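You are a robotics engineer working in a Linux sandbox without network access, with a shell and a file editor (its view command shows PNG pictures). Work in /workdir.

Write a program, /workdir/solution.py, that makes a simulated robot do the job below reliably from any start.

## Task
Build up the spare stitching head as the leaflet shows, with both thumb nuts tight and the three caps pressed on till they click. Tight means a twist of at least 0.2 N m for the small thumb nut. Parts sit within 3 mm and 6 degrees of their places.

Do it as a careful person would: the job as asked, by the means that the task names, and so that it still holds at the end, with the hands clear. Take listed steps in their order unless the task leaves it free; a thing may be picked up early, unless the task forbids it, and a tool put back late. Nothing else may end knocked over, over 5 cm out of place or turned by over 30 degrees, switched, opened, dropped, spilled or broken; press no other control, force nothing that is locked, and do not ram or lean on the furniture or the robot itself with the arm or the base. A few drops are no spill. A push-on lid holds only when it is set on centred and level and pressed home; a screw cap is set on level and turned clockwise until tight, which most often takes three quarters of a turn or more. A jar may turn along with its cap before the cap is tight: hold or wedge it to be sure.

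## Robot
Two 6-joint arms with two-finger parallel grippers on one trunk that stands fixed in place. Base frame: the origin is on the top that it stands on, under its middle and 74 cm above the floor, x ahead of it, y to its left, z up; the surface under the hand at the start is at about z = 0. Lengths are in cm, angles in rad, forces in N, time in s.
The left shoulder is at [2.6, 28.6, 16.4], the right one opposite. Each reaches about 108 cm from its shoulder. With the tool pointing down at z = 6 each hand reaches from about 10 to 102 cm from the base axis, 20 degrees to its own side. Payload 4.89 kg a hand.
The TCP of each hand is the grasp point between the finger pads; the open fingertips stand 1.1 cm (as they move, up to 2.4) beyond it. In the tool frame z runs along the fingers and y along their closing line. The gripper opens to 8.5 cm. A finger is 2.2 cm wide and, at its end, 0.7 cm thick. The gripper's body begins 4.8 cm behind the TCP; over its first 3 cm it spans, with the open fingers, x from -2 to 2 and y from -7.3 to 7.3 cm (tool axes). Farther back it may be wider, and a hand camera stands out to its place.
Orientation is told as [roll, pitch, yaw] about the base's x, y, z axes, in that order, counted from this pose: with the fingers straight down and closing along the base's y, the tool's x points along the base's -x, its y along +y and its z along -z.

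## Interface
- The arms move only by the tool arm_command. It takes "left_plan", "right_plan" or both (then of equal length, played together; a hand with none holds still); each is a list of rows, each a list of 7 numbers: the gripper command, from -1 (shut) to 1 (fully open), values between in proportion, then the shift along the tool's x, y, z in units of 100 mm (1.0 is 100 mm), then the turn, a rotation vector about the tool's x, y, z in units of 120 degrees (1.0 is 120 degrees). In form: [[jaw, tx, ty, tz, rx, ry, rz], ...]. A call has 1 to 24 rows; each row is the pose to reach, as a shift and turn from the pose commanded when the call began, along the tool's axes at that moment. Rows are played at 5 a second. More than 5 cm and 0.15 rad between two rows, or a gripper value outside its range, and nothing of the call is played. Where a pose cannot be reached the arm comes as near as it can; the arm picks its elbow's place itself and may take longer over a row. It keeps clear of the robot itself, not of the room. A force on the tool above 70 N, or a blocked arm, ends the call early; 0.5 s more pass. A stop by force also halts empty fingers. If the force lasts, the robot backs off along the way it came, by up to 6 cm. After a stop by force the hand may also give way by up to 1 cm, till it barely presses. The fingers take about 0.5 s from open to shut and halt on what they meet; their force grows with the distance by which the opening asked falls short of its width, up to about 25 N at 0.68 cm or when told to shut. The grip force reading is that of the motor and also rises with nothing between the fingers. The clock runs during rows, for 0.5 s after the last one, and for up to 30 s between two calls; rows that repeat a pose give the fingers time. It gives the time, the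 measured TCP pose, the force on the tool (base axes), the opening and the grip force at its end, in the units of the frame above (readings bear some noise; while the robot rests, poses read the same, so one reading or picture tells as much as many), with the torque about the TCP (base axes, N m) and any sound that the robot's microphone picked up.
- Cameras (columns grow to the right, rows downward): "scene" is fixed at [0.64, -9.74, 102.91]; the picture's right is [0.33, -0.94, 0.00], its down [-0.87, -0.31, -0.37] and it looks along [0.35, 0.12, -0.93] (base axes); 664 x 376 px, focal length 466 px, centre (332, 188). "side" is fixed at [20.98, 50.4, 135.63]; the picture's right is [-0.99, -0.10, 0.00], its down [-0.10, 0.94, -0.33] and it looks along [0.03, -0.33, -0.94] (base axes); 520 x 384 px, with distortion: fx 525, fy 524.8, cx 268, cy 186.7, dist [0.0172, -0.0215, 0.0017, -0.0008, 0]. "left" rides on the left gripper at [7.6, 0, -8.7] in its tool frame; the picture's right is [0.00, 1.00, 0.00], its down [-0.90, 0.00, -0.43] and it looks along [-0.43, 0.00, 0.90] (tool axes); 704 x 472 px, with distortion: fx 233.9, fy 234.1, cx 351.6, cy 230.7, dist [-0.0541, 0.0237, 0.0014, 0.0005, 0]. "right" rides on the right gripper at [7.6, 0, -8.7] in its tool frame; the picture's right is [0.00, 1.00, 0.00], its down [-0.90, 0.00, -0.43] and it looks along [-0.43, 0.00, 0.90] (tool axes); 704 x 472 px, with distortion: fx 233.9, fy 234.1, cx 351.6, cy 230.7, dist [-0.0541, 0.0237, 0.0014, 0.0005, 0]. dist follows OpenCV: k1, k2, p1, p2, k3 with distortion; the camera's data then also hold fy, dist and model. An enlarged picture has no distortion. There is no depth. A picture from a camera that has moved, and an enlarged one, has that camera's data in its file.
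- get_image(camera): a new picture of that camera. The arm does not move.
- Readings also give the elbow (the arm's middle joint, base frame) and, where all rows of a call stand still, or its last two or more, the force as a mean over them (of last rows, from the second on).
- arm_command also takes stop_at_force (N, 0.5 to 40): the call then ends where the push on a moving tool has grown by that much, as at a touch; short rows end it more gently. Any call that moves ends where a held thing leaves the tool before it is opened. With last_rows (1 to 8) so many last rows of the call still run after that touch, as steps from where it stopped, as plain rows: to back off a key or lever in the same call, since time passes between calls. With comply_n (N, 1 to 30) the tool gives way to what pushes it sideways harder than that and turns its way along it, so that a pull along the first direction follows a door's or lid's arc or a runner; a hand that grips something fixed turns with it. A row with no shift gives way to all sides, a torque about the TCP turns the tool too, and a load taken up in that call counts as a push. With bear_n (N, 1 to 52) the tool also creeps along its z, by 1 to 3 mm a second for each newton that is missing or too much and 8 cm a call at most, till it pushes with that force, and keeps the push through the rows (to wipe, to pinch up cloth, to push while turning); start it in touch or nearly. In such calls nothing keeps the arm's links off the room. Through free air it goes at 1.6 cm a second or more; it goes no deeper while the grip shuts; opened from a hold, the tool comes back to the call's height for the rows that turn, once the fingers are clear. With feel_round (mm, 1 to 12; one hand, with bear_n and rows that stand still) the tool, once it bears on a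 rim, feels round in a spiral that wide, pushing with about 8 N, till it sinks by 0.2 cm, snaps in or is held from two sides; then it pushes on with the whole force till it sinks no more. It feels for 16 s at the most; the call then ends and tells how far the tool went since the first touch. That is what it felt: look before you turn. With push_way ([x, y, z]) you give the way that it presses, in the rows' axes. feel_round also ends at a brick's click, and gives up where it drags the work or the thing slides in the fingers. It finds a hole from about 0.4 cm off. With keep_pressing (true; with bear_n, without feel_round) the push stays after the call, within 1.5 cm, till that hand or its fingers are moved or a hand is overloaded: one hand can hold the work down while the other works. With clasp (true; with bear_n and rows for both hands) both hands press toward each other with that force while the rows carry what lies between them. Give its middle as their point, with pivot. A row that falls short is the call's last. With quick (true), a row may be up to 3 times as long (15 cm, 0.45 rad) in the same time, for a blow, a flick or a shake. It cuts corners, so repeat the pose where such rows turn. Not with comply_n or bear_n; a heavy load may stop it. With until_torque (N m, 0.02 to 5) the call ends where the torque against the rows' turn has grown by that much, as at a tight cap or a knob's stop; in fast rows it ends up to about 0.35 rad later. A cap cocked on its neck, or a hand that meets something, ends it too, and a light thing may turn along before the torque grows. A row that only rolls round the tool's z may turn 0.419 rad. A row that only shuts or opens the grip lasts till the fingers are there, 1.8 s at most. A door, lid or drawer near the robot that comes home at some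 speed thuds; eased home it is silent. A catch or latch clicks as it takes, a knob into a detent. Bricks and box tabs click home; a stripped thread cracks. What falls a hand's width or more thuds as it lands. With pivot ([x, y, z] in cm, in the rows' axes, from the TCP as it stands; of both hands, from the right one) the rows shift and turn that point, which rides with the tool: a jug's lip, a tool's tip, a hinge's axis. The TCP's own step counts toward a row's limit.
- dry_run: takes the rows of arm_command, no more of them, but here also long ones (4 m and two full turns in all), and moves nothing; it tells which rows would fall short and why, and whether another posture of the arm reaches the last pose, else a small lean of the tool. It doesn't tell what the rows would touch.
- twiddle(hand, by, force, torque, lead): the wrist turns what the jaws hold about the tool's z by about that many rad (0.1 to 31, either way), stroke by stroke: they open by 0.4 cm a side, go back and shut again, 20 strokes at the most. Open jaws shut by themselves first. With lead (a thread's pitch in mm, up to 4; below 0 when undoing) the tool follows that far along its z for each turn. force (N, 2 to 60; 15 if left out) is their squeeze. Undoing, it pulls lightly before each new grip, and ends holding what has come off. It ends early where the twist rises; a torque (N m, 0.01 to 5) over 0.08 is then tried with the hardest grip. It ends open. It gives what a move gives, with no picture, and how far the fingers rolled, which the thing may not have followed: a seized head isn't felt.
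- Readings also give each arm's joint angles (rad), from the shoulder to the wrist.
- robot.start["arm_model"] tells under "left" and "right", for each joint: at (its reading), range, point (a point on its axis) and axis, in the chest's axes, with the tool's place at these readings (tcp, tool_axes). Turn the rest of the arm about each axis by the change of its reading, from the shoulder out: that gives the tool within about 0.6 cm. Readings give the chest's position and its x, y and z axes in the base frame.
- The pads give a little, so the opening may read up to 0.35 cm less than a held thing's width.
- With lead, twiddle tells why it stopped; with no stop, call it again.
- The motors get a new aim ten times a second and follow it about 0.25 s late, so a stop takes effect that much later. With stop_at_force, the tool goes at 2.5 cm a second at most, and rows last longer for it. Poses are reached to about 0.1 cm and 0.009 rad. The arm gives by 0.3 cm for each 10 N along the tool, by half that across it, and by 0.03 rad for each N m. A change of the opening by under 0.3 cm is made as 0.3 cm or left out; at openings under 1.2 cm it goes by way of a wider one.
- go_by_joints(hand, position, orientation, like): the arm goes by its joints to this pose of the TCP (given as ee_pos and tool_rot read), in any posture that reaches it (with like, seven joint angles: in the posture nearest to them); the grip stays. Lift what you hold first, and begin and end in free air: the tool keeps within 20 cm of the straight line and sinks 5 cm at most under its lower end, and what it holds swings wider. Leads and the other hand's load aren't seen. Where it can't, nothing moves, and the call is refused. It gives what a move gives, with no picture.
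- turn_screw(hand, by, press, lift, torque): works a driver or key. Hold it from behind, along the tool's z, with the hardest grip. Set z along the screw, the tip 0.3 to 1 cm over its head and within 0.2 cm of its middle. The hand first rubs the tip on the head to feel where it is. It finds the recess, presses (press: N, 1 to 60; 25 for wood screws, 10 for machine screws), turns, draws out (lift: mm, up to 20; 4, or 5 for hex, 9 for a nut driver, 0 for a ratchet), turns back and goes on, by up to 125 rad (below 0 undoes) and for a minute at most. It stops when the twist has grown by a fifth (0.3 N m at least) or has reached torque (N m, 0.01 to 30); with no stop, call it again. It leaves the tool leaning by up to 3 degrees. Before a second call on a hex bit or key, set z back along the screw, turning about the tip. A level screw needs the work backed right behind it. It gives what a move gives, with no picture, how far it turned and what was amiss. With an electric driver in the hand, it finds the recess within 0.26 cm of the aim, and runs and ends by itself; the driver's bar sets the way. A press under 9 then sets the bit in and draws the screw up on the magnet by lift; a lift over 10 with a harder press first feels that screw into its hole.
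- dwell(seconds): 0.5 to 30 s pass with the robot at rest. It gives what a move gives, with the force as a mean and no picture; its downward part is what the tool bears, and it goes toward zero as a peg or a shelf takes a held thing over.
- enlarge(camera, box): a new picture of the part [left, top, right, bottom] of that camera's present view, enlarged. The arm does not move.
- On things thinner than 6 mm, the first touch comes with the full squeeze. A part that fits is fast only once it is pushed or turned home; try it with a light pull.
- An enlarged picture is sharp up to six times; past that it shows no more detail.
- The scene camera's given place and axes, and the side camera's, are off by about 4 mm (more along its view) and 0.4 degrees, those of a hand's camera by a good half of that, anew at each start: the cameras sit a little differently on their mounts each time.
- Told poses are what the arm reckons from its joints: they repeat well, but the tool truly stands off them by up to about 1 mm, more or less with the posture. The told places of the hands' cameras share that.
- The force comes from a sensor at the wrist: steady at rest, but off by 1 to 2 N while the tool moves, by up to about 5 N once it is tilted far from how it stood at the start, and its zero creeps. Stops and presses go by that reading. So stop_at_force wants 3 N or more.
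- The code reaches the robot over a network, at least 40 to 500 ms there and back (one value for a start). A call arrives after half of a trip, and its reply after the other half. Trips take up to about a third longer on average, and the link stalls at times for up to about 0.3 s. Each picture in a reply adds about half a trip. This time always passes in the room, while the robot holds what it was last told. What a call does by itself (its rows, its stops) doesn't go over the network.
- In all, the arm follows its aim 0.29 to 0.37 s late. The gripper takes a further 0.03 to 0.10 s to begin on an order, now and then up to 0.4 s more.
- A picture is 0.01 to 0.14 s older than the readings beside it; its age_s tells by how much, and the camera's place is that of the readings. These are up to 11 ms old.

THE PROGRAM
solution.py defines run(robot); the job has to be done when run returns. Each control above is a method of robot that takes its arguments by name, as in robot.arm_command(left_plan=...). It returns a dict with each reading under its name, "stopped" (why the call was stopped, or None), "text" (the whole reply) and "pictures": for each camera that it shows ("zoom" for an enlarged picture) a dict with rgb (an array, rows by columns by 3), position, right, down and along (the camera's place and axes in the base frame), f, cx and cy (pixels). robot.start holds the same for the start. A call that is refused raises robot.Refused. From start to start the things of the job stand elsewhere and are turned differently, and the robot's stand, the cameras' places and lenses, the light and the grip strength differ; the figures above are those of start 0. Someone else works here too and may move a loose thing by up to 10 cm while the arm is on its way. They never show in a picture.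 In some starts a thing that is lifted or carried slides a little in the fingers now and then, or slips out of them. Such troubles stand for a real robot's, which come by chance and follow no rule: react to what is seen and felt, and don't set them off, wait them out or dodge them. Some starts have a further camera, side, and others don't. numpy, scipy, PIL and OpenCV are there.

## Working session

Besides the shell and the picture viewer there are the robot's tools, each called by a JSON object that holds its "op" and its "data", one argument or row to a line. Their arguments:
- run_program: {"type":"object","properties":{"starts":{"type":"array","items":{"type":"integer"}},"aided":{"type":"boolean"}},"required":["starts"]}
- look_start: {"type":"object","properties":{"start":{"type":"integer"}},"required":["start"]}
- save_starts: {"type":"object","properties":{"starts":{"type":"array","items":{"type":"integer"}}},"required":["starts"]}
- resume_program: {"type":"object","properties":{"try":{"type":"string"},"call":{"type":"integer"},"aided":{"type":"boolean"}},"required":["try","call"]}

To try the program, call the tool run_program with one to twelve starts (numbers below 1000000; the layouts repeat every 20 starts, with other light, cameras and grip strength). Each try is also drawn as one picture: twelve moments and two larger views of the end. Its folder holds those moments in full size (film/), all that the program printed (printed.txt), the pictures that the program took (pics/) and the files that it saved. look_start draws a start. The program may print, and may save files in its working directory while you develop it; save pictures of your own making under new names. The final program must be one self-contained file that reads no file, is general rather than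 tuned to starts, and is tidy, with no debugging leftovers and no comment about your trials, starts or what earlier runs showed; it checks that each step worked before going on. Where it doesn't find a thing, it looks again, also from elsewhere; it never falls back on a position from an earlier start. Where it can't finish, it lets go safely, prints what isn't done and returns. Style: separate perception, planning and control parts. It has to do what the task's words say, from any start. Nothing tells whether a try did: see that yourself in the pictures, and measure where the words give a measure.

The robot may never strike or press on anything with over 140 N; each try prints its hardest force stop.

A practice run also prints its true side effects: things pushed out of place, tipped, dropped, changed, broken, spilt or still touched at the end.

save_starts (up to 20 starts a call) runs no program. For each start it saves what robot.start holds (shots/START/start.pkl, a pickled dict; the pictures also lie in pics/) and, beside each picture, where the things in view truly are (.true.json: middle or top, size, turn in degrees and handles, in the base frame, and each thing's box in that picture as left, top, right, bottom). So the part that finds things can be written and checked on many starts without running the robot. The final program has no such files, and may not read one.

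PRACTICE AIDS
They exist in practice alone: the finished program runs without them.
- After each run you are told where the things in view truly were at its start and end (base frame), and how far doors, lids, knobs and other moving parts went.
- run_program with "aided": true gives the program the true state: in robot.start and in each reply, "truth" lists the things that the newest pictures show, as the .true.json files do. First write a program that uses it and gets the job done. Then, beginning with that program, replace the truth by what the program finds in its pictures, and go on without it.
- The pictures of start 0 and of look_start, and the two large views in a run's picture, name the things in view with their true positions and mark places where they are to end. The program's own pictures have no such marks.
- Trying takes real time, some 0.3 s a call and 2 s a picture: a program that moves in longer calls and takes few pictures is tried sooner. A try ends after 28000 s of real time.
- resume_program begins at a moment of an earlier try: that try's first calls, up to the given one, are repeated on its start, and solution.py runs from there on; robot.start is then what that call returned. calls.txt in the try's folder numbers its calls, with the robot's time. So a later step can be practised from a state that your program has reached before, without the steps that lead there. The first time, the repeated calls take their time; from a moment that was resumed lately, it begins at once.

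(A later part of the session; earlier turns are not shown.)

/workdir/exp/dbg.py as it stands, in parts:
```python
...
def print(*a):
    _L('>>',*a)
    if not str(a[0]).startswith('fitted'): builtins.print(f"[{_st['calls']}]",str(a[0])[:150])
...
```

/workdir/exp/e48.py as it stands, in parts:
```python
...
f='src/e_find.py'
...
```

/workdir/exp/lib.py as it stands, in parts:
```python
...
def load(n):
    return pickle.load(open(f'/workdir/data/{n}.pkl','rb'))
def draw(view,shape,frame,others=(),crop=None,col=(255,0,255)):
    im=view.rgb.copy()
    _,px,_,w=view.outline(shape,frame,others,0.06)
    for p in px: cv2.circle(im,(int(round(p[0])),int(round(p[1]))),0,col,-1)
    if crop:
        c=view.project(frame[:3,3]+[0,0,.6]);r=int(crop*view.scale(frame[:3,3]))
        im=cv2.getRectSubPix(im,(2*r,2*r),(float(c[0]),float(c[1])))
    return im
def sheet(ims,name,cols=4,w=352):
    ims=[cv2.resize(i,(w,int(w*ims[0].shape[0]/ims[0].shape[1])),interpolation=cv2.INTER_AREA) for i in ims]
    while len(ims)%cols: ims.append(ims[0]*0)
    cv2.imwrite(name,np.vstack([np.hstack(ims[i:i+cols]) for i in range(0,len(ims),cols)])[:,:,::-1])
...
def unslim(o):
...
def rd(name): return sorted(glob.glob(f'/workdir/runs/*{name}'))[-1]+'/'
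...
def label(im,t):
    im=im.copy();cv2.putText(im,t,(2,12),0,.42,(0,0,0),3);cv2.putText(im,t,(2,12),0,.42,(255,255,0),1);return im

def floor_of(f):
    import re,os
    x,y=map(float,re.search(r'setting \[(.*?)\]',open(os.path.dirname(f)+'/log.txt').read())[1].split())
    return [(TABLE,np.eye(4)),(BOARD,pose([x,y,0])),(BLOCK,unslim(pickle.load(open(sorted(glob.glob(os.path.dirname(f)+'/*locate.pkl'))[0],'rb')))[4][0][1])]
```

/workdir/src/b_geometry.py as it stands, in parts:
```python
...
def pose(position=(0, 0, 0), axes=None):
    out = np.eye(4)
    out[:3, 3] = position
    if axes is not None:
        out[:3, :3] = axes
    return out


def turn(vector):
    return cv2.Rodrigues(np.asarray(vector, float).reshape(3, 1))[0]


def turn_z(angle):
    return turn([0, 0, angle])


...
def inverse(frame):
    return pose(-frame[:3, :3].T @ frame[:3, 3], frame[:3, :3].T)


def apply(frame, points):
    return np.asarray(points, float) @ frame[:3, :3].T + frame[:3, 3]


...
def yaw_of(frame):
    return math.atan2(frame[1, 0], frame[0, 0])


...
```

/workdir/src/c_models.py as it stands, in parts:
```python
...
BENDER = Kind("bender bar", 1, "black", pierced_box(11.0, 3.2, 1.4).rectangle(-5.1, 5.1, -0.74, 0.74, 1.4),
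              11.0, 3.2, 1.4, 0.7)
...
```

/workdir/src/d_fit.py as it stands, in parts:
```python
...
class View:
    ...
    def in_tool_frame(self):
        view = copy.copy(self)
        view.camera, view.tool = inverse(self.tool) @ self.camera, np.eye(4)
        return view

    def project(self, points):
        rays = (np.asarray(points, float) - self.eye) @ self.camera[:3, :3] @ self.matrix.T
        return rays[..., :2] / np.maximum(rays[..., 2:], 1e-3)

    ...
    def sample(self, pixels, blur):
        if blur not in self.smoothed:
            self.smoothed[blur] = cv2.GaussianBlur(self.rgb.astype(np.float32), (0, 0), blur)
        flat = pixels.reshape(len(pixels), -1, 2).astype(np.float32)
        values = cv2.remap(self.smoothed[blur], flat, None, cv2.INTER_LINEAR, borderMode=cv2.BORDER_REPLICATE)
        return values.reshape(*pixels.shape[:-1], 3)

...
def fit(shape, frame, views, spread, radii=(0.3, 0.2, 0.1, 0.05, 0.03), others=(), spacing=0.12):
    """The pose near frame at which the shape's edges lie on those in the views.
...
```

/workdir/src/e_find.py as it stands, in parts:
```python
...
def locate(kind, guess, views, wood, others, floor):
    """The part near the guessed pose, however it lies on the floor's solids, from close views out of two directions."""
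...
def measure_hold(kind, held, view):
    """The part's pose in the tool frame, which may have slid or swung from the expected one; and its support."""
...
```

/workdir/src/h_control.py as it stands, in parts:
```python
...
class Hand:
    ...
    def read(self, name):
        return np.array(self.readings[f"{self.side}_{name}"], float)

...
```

{"op": "resume_program", "data": {
  "try": "029_start411",
  "call": 91,
  "aided": true
}}

```text
start 411: the program ran to its end; ended at 201 s after 5 calls; force stops 0; side effects: bender bar is still touched; picture: runs/034_start411/film.png
truly, at the start (base frame, cm): stitching head body middle [27.1, 3.0, 5.0], turned -90.0 degrees; black bender bar middle [44.6, 39.3, 1.9], turned -154.0 degrees; blue driver bar middle [35.6, 30.0, 2.7], turned -90.0 degrees; yellow crank arm middle [36.8, 20.6, 2.6], turned -165.0 degrees; bronze drive link middle [22.1, 30.0, 2.3], turned -90.0 degrees; steel feed roller middle [36.7, -12.7, 1.9], turned 5.0 degrees; steel feed roller middle [48.7, -24.9, 1.6], turned 120.0 degrees; white wire roller middle [45.8, 6.9, 1.8], turned 33.0 degrees; white wire roller middle [47.6, -33.0, 1.8], turned 95.0 degrees; white wire roller middle [36.1, -32.3, 1.8], turned 25.0 degrees; green face plate middle [28.6, 30.0, 2.3], turned -90.0 degrees; wire swivel middle [41.7, -12.4, 2.4], turned 35.0 degrees; red crank cap middle [46.8, -1.3, 1.8], turned -133.0 degrees; black roller cap middle [15.0, -29.9, 0.6], turned 77.0 degrees; small thumb nut middle [34.3, -25.7, 1.9], turned -58.0 degrees; black roller cap middle [21.9, -23.8, 1.8], turned -117.0 degrees
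truly, at the end (base frame, cm): stitching head body middle [27.1, 3.0, 5.0], turned -90.0 degrees; black bender bar middle [27.1, 12.0, 5.7], turned 90.0 degrees; blue driver bar middle [35.6, 30.0, 2.7], turned -90.0 degrees; yellow crank arm middle [36.8, 20.6, 2.6], turned -165.0 degrees; bronze drive link middle [22.1, 30.0, 2.3], turned -90.0 degrees; steel feed roller middle [36.7, -12.7, 1.9], turned 5.0 degrees; steel feed roller middle [48.7, -24.9, 1.6], turned 120.0 degrees; white wire roller middle [45.8, 6.9, 1.8], turned 33.0 degrees; white wire roller middle [47.6, -33.0, 1.8], turned 95.0 degrees; white wire roller middle [36.1, -32.3, 1.8], turned 25.0 degrees; green face plate middle [28.6, 30.0, 2.3], turned -90.0 degrees; wire swivel middle [41.7, -12.4, 2.4], turned 35.0 degrees; red crank cap middle [46.8, -1.3, 1.8], turned -133.0 degrees; black roller cap middle [15.0, -29.9, 0.6], turned 77.0 degrees; small thumb nut middle [34.3, -25.7, 1.9], turned -58.0 degrees; black roller cap middle [21.9, -23.8, 1.8], turned -117.0 degrees
time: 195.7
left_ee_pos: [27.09, 11.92, 7.95]
left_tool_rot: [-0.002, 0.056, -1.573]
left_wrist_force: [-0.3, 0.0, -2.6]
left_wrist_torque: [0.02, -0.07, 0.01]
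left_opening: 3.19
left_grip_force: 40.9
left_joint angles: [0.616, -0.086, 0.0, 2.391, 2.272, 1.614, -0.956]
left_elbow: [2.61, 43.5, 58.68]
right_ee_pos: [12.85, -3.17, 63.98]
right_tool_rot: [-0.006, 0.002, 1.045]
right_wrist_force: [-0.5, 0.4, 0.4]
right_w
a [([27.1, 12.0, 5.7], 90.0, 3, [4.7, 6.6])]
[27.1, 11.92, 7.98] [0.2, -0.1, -2.8] [0.03, 0.01, 0.01] 3.19
[27.1, 11.91, 7.98] [-0.1, -0.3, -2.7] [0.06, -0.03, 0.01] 3.19
[27.1, 11.92, 7.98] [-0.1, -0.4, -2.5] [0.07, -0.04, 0.0] 3.19
b [([27.1, 12.0, 5.7], 90.0, 3, [4.7, 6.7])]
```

```bash
cd /workdir; cat > exp/t4.py <<'E'
exec(open('/workdir/exp/lib.py').read())
import os
from multiprocessing import Pool
cv2.setNumThreads(0)
levelled=lambda k,f,*a:f
def one(f):
    a=unslim(pickle.load(open(f,'rb')));k=a[0]
    if k.round: return None
    r=locate(*a[:5],floor_of(f));ax=r.frame[:3,:3]
    if ax[2,2]<0: ax=ax@turn([np.pi,0,0])
    return k.name,f[14:-11],np.degrees(np.arcsin(ax[2,:2])).round(1),r.centre,round(r.score,2)
F=[f for f in sorted(glob.glob('/workdir/runs/02[49]*/*locate.pkl'))]
with Pool(2) as p: R=list(filter(None,p.map(one,F,1)))
for n in sorted({r[0] for r in R}):
    rr=[r for r in R if r[0]==n]
    if n=='bender bar':
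        for r in rr: print(*r)
    else: print(n,'pitch',np.array([r[2][0] for r in rr]),'\n roll',np.array([r[2][1] for r in rr]))
E
OMP_NUM_THREADS=1 timeout 560 python3 exp/t4.py
```

```text
bender bar 024_start300/0071 [ 0.2 -1.1] [44.92 39.77  1.86] 0.75
bender bar 024_start301/0071 [0. 2.] [51.13 42.99  1.85] 0.82
bender bar 024_start304/0065 [-0.   2.6] [44.67 30.58  1.79] 0.71
bender bar 024_start307/0065 [-0.2 -1.5] [43.94 26.94  1.79] 0.71
bender bar 024_start309/0071 [-6.  14.9] [54.03 32.18  1.59] 0.73
bender bar 024_start310/0071 [-0.2  2.8] [43.72 39.94  1.87] 0.75
bender bar 024_start311/0071 [-0.2 -3.3] [44.63 39.35  1.81] 0.69
bender bar 024_start313/0071 [ 0.2 -3.5] [50.17 43.61  1.88] 0.75
bender bar 024_start314/0071 [-10.    1.7] [53.94 39.99  1.69] 0.63
bender bar 024_start315/0071 [-0.2  3. ] [48.71 38.31  1.97] 0.71
bender bar 024_start316/0071 [ 1.1 23.5] [49.36 36.93  1.29] 0.76
bender bar 024_start316/0114 [ 0.3 -1.7] [54.9  35.63  0.64] 0.78
bender bar 029_start401/0071 [ 0.1 -2.3] [51.04 43.03  1.81] 0.71
bender bar 029_start402/0071 [0.1 0. ] [52.32 45.31  1.9 ] 0.66
bender bar 029_start403/0071 [-0.2  1.3] [52.21 46.04  1.86] 0.75
bender bar 029_start405/0071 [ 0.3 -4.8] [46.71 41.98  2.09] 0.62
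bender bar 029_start406/0071 [-0.2  3.3] [34.07 39.55  1.98] 0.58
bender bar 029_start408/0071 [-0.1 -2.4] [52.8  40.17  1.86] 0.78
bender bar 029_start410/0071 [-0.1  2.5] [43.67 40.    1.93] 0.78
bender bar 029_start411/0071 [0.2 3.4] [44.51 39.26  1.9 ] 0.71
bender bar 029_start412/0071 [-0.1 -1.2] [51.74 44.54  1.83] 0.73
bender bar 029_start417/0071 [0.  1.7] [39.56 44.75  1.88] 0.78
bender bar 029_start418/0065 [0.  3.9] [45.   28.76  1.87] 0.72
bender bar 029_start419/0071 [0.1 2. ] [50.36 46.59  1.83] 0.71
crank arm pitch [-0.3 -0.4 -0.4  0.5 -0.1  0.4 -0.4 -0.1 -0.1 -0.   0.3 -0.2  0.2 -0.3 -0.8  0.4 -0.2 -0.   0.2 -0.6  0.6 -0.  -0.4 -0.1 -0.4 -0.1 -0.6 -0.2] 
 roll [-0.6  0.4 -0.4  0.5  0.3  0.1 -0.1  0.2 -0.5  0.3  0.1  0.3 -0.   0.5 -0.2 -0.3  0.6  0.5  0.4  0.   0.3 -0.3 -0.3  0.1 -0.1 -0.8  0.2 -0.3]
drive link pitch [-0.3 -0.5  0.7 -0.6 -0.1 -0.7  0.4  0.3 -0.2 -0.2  0.2 -0.3  0.1 -0.2  0.3  0.4 -0.8  0.2 -0.3  0.1  0.2 -0.6 -0.1 -0.1  0.3 -0.2 -0.2  0.3  0.1  0.1  0.1  0.5  0.1] 
 roll [ 1.   1.8 -0.7  0.8 -1.5  1.7 -1.2  2.4  1.3 -2.8  0.9 -2.2  0.7 -2.4 -0.9  3.6  1.7  1.8 -0.3 -0.5 -1.1  0.1  1.3 -0.6 -2.1 -0.5  1.2  0.1  0.2 -0.8  1.  -0.6 -1.4]
driver bar pitch [ 0.3  0.4  0.5  0.8 -0.1  0.7  0.2  0.7  0.9  0.6  0.5  0.3 -0.1  0.5  0.4  0.8  0.5  0.5  0.1  0.5 -0.2  0.2 -0.  -0. ] 
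 roll [ 0.1 -0.   0.2 -0.2 -0.3 -0.2 -0.  -0.4 -0.9 -0.2  0.3 -0.7 -0.2 -0.2  0.5 -1.4 -0.2 -0.1 -0.  -0.2 -0.4 -0.8  0.2 -1.5]
face plate pitch [-0.5  5.9 -0.2  0.1  0.2  0.3  0.2  0.1 -0.3  0.1 -0.1  0.1  0.   0.3  0.4 -0.4  0.3 -0.3  0.2 -0.1 -0.2] 
 roll [ 1.1  3.4  1.1 -0.  -1.3 -1.3  0.9  1.   1.  -1.1  1.   1.2  1.2 -1.  -1.1  1.  -0.9  0.8 -0.8  1.2  1.2]
```

```bash
cd /workdir; cat > exp/t5.py <<'E'
exec(open('/workdir/exp/lib.py').read())
ims=[]
for run,c in (('029_start411','0083'),('029_start406','0083'),('029_start412','0083'),('029_start402','0083')):
    f=sorted(glob.glob(rd(run)+'*measure_hold.pkl'))[0]
    k,held,v=unslim(pickle.load(open(f,'rb')))
    fr,b=measure_hold(k,held,v);vt=v.in_tool_frame()
    vt.rgb=(255*(v.rgb/255.)**0.55).astype(np.uint8)
    ims+=[vt.rgb,draw(vt,k.shape,fr)]
sheet([i[:,152:552] for i in ims],'/workdir/v/t5.png',4,400)
E
python3 exp/t5.py
```

```text
(no output)
```

View /workdir/v/t5.png

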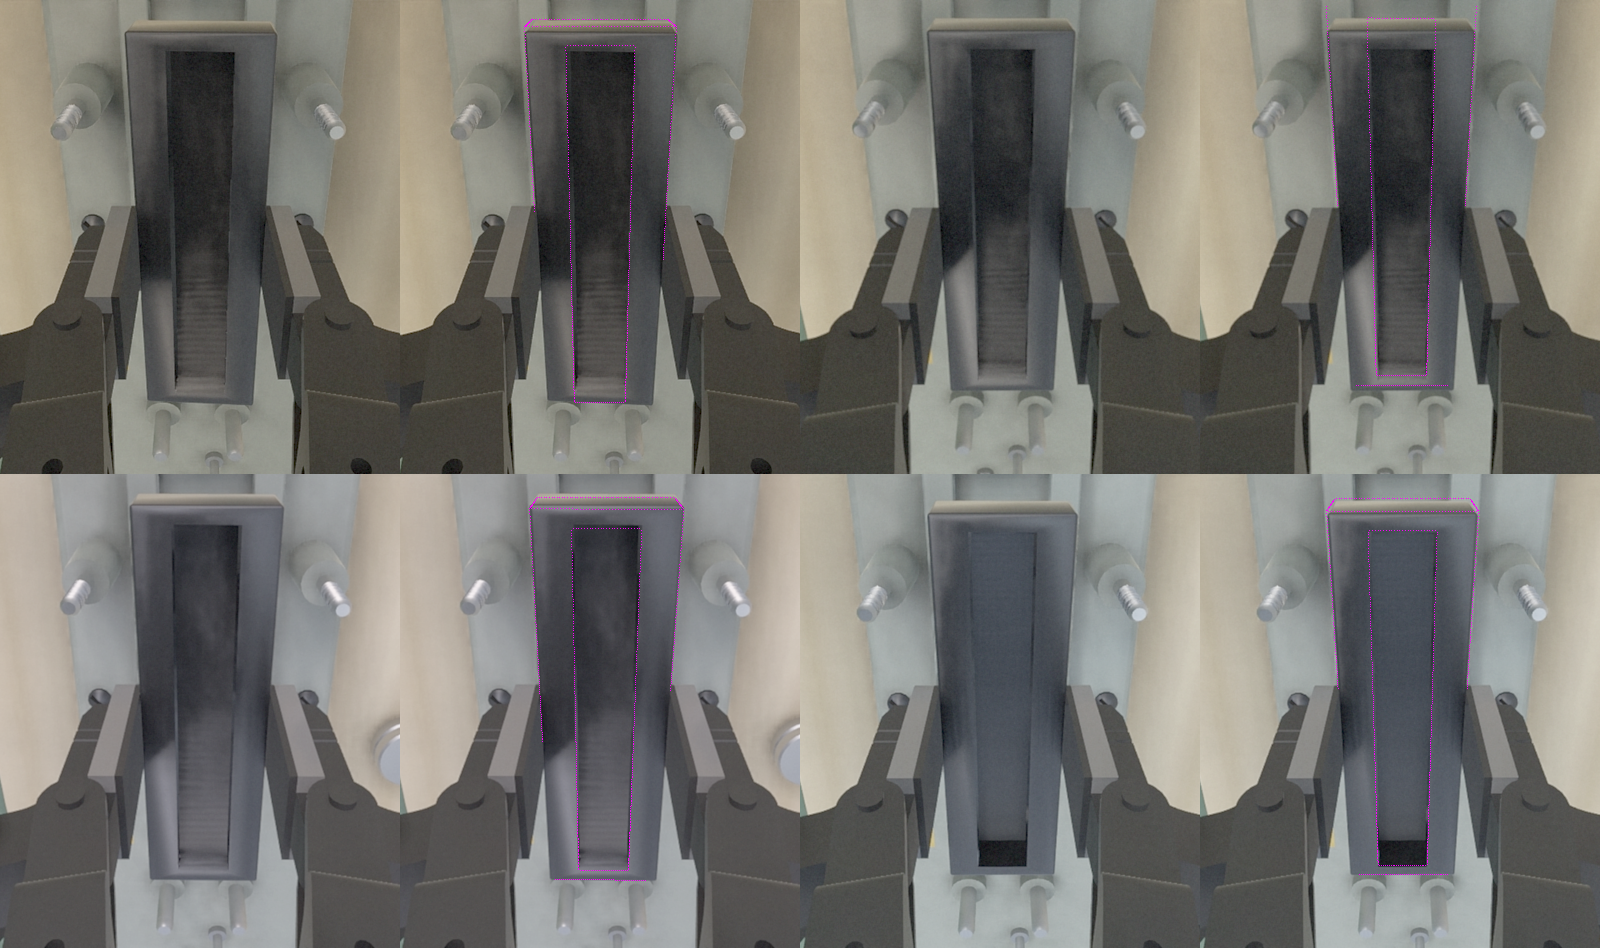

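```bash
cd /workdir; cat > exp/t6.py <<'E'
exec(open('/workdir/exp/lib.py').read())
from multiprocessing import Pool
cv2.setNumThreads(0)
D=[]
for f in sorted(glob.glob('/workdir/runs/02[49]*/00[67]?_locate.pkl')):
    if any(s in f for s in('309','314','316')): continue
    a=unslim(pickle.load(open(f,'rb')))
    if a[0] is not BENDER: continue
    r=locate(*a[:5],floor_of(f));D.append((r.frame,a[2],a[4]))
pickle.dump([d[0] for d in D],open('/tmp/bf.pkl','wb'))
ims=[]
for fr,views,o in D[:12:2]:
    fr=fit(BENDER.shape,pose([*fr[:2,3],1.2],turn_z(yaw_of(fr))),views,[.3,.3,1e-3,1e-4,1e-4,.1],(.1,.07,.04))
    for v in views:
        # rectify on the top plane
        g=np.stack(np.meshgrid(np.arange(-6.5,6.5,.02),np.arange(-2.6,2.6,.02),[1.4]),-1)[:,:,0]
        im=v.sample(v.project(apply(fr,g)),0.3);im=(255*(im/255.)**0.55).astype(np.uint8)
        for x in(-5.5,-5.1,5.1,5.5): im[::8,int(round((x+6.5)/.02))]=(255,0,255)
        for y in(-1.6,-.74,.74,1.6): im[int(round((y+2.6)/.02)),::8]=(255,0,255)
        ims.append(label(im,str(apply(inverse(fr),v.eye).round(0))))
sheet(ims[:10],'/workdir/v/t6.png',2,650)
E
OMP_NUM_THREADS=1 timeout 560 python3 exp/t6.py
```

```text
(no output)
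```

View /workdir/v/t6.png

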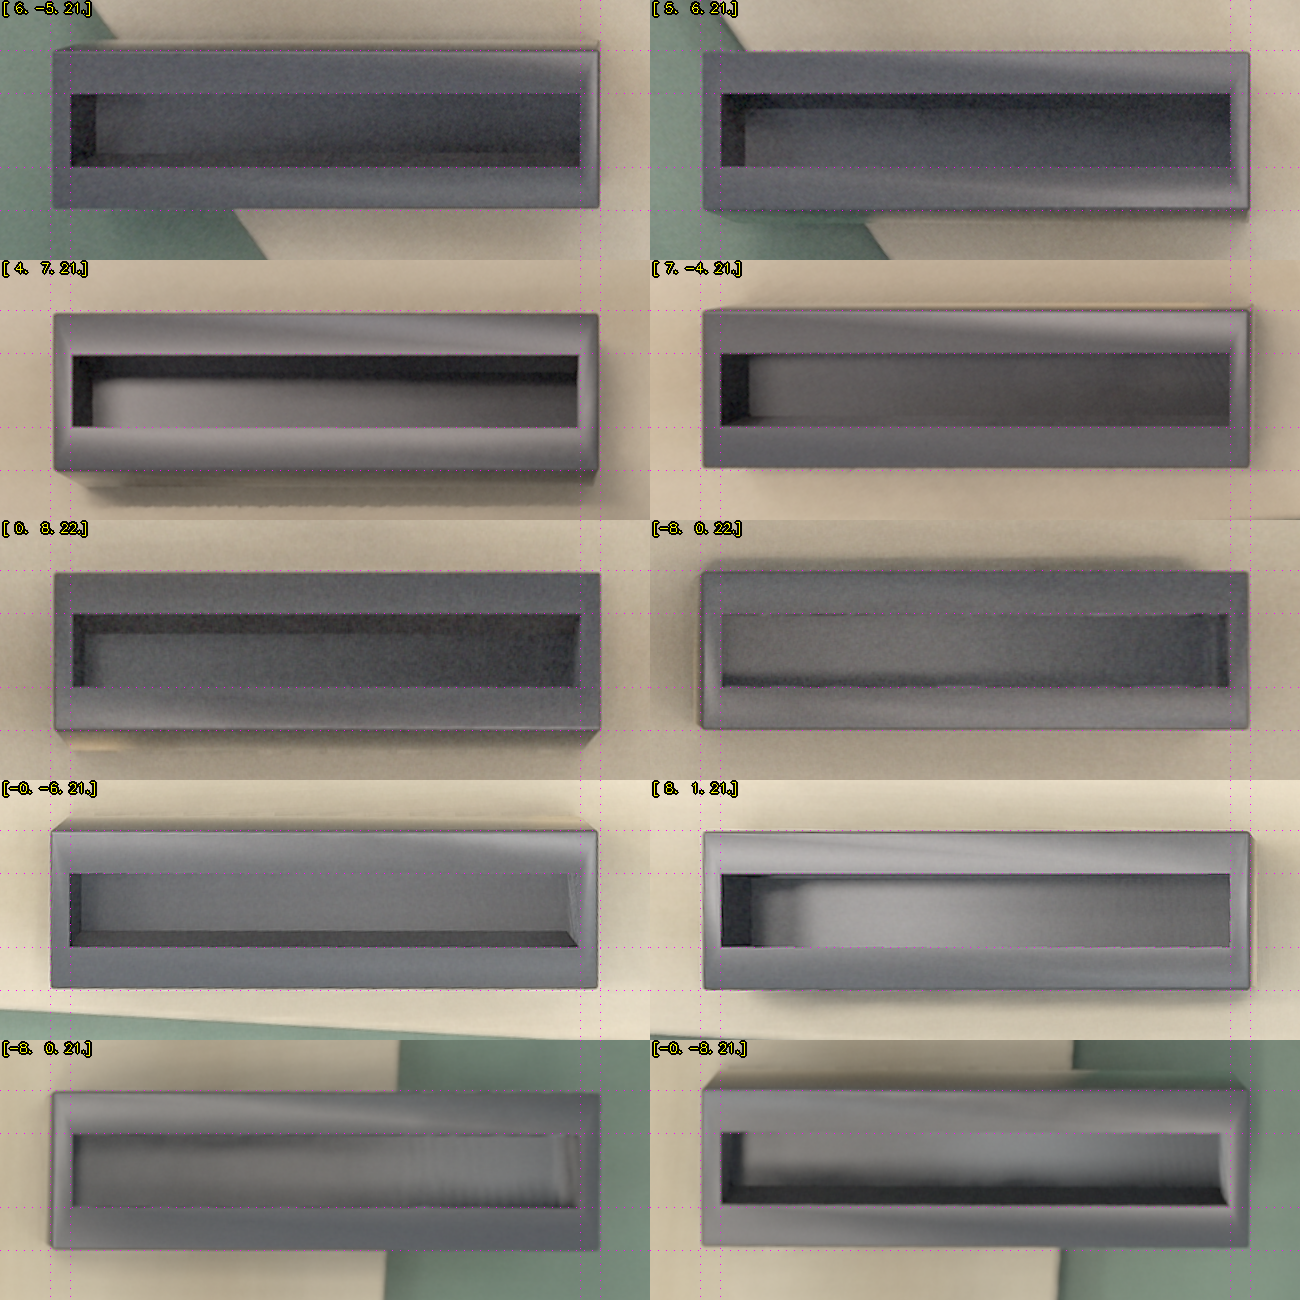

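```bash
cd /workdir && ls && wc -l src/*.py && cat mk.sh && cat exp/ed.py && cat exp/lib.py
```

```text
__pycache__
build.sh
data
exp
mk.sh
montage.py
pics
rot.py
runs
shots
solution.py
src
start0
v
   24 src/a_head.py
  208 src/b_geometry.py
  203 src/c_models.py
  231 src/d_fit.py
  284 src/e_find.py
   87 src/f_kin.py
  261 src/g_plan.py
  181 src/h_control.py
  330 src/i_job.py
 1809 total
#!/bin/bash
# mk.sh [extra files] : builds solution.py from src, plus optional debug files
cd /workdir; cat src/[a-z]_*.py "$@" > solution.py; python3 -m py_compile solution.py && python3 -c "import solution" ; rm -f log.txt
def sub(f,a,b,n=1):
    f='/workdir/'+f
    s=open(f).read(); assert s.count(a)>=1,(f,a); open(f,'w').write(s.replace(a,b) if n==0 else s.replace(a,b,n))
def between(f,a,b,new):
    f='/workdir/'+f
    s=open(f).read(); i=s.index(a); j=s.index(b,i) if b else len(s); open(f,'w').write(s[:i]+new+s[j:])
import pickle,glob,sys,time
SRC=sorted(glob.glob('/workdir/src/[a-z]_*.py'))
exec(compile("".join(open(f).read() for f in SRC),'lib','exec'))
NAMES={'black bender bar':'bender bar','blue driver bar':'driver bar','yellow crank arm':'crank arm','bronze drive link':'drive link','steel feed roller':'feed roller','white wire roller':'wire roller','green face plate':'face plate','wire swivel':'wire swivel','red crank cap':'crank cap','black roller cap':'roller cap','small thumb nut':'thumb nut'}
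KN={k.name:k for k in KINDS}
def load(n):
    return pickle.load(open(f'/workdir/data/{n}.pkl','rb'))
def draw(view,shape,frame,others=(),crop=None,col=(255,0,255)):
    im=view.rgb.copy()
    _,px,_,w=view.outline(shape,frame,others,0.06)
    for p in px: cv2.circle(im,(int(round(p[0])),int(round(p[1]))),0,col,-1)
    if crop:
        c=view.project(frame[:3,3]+[0,0,.6]);r=int(crop*view.scale(frame[:3,3]))
        im=cv2.getRectSubPix(im,(2*r,2*r),(float(c[0]),float(c[1])))
    return im
def sheet(ims,name,cols=4,w=352):
    ims=[cv2.resize(i,(w,int(w*ims[0].shape[0]/ims[0].shape[1])),interpolation=cv2.INTER_AREA) for i in ims]
    while len(ims)%cols: ims.append(ims[0]*0)
    cv2.imwrite(name,np.vstack([np.hstack(ims[i:i+cols]) for i in range(0,len(ims),cols)])[:,:,::-1])
import json
from PIL import Image
np.set_printoptions(precision=2,suppress=True,linewidth=170)
def unslim(o):
    if isinstance(o,tuple) and o and o[0]=='View':
        v=View.__new__(View);v.__dict__.update(o[1]);v.gripper=gripper_shape(o[1]['gap']);v.smoothed={};return v
    if isinstance(o,tuple) and o and o[0]=='Top':
        t=TopView(unslim(o[1]));t.wood=o[2];return t
    if isinstance(o,tuple) and o and o[0]=='Kind': return KN[o[1]]
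    if isinstance(o,tuple) and o and o[0]=='Shape': return KN[o[1]].shape if o[1] in KN else BODY
    if isinstance(o,list): return [unslim(x) for x in o]
    return o
def rundir(n): return sorted(glob.glob(f'/workdir/runs/{int(n):03d}_*'))[0]+'/'
def pk(n,name): return unslim(pickle.load(open(glob.glob(rundir(n)+f'*{name}*.pkl')[0],'rb')))
def rd(name): return sorted(glob.glob(f'/workdir/runs/*{name}'))[-1]+'/'
def pk(run,name): return unslim(pickle.load(open(sorted(glob.glob(rd(run)+f'*{name}*.pkl'))[0],'rb')))
def scene_of(tops,nfit=0):
    s=Scene();s.fitted={st:st.seat for st in LEAFLET_STEPS[:nfit]};s.update_setting(tops);return s
def crop(view,point,r,size=200):
    c=view.project(np.array(point,float));k=int(r*view.scale(np.array(point,float)))
    return cv2.resize(cv2.getRectSubPix(view.rgb,(2*k,2*k),(float(c[0]),float(c[1]))),(size,size),interpolation=cv2.INTER_CUBIC)
def label(im,t):
    im=im.copy();cv2.putText(im,t,(2,12),0,.42,(0,0,0),3);cv2.putText(im,t,(2,12),0,.42,(255,255,0),1);return im

def floor_of(f):
    import re,os
    x,y=map(float,re.search(r'setting \[(.*?)\]',open(os.path.dirname(f)+'/log.txt').read())[1].split())
    return [(TABLE,np.eye(4)),(BOARD,pose([x,y,0])),(BLOCK,unslim(pickle.load(open(sorted(glob.glob(os.path.dirname(f)+'/*locate.pkl'))[0],'rb')))[4][0][1])]
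```

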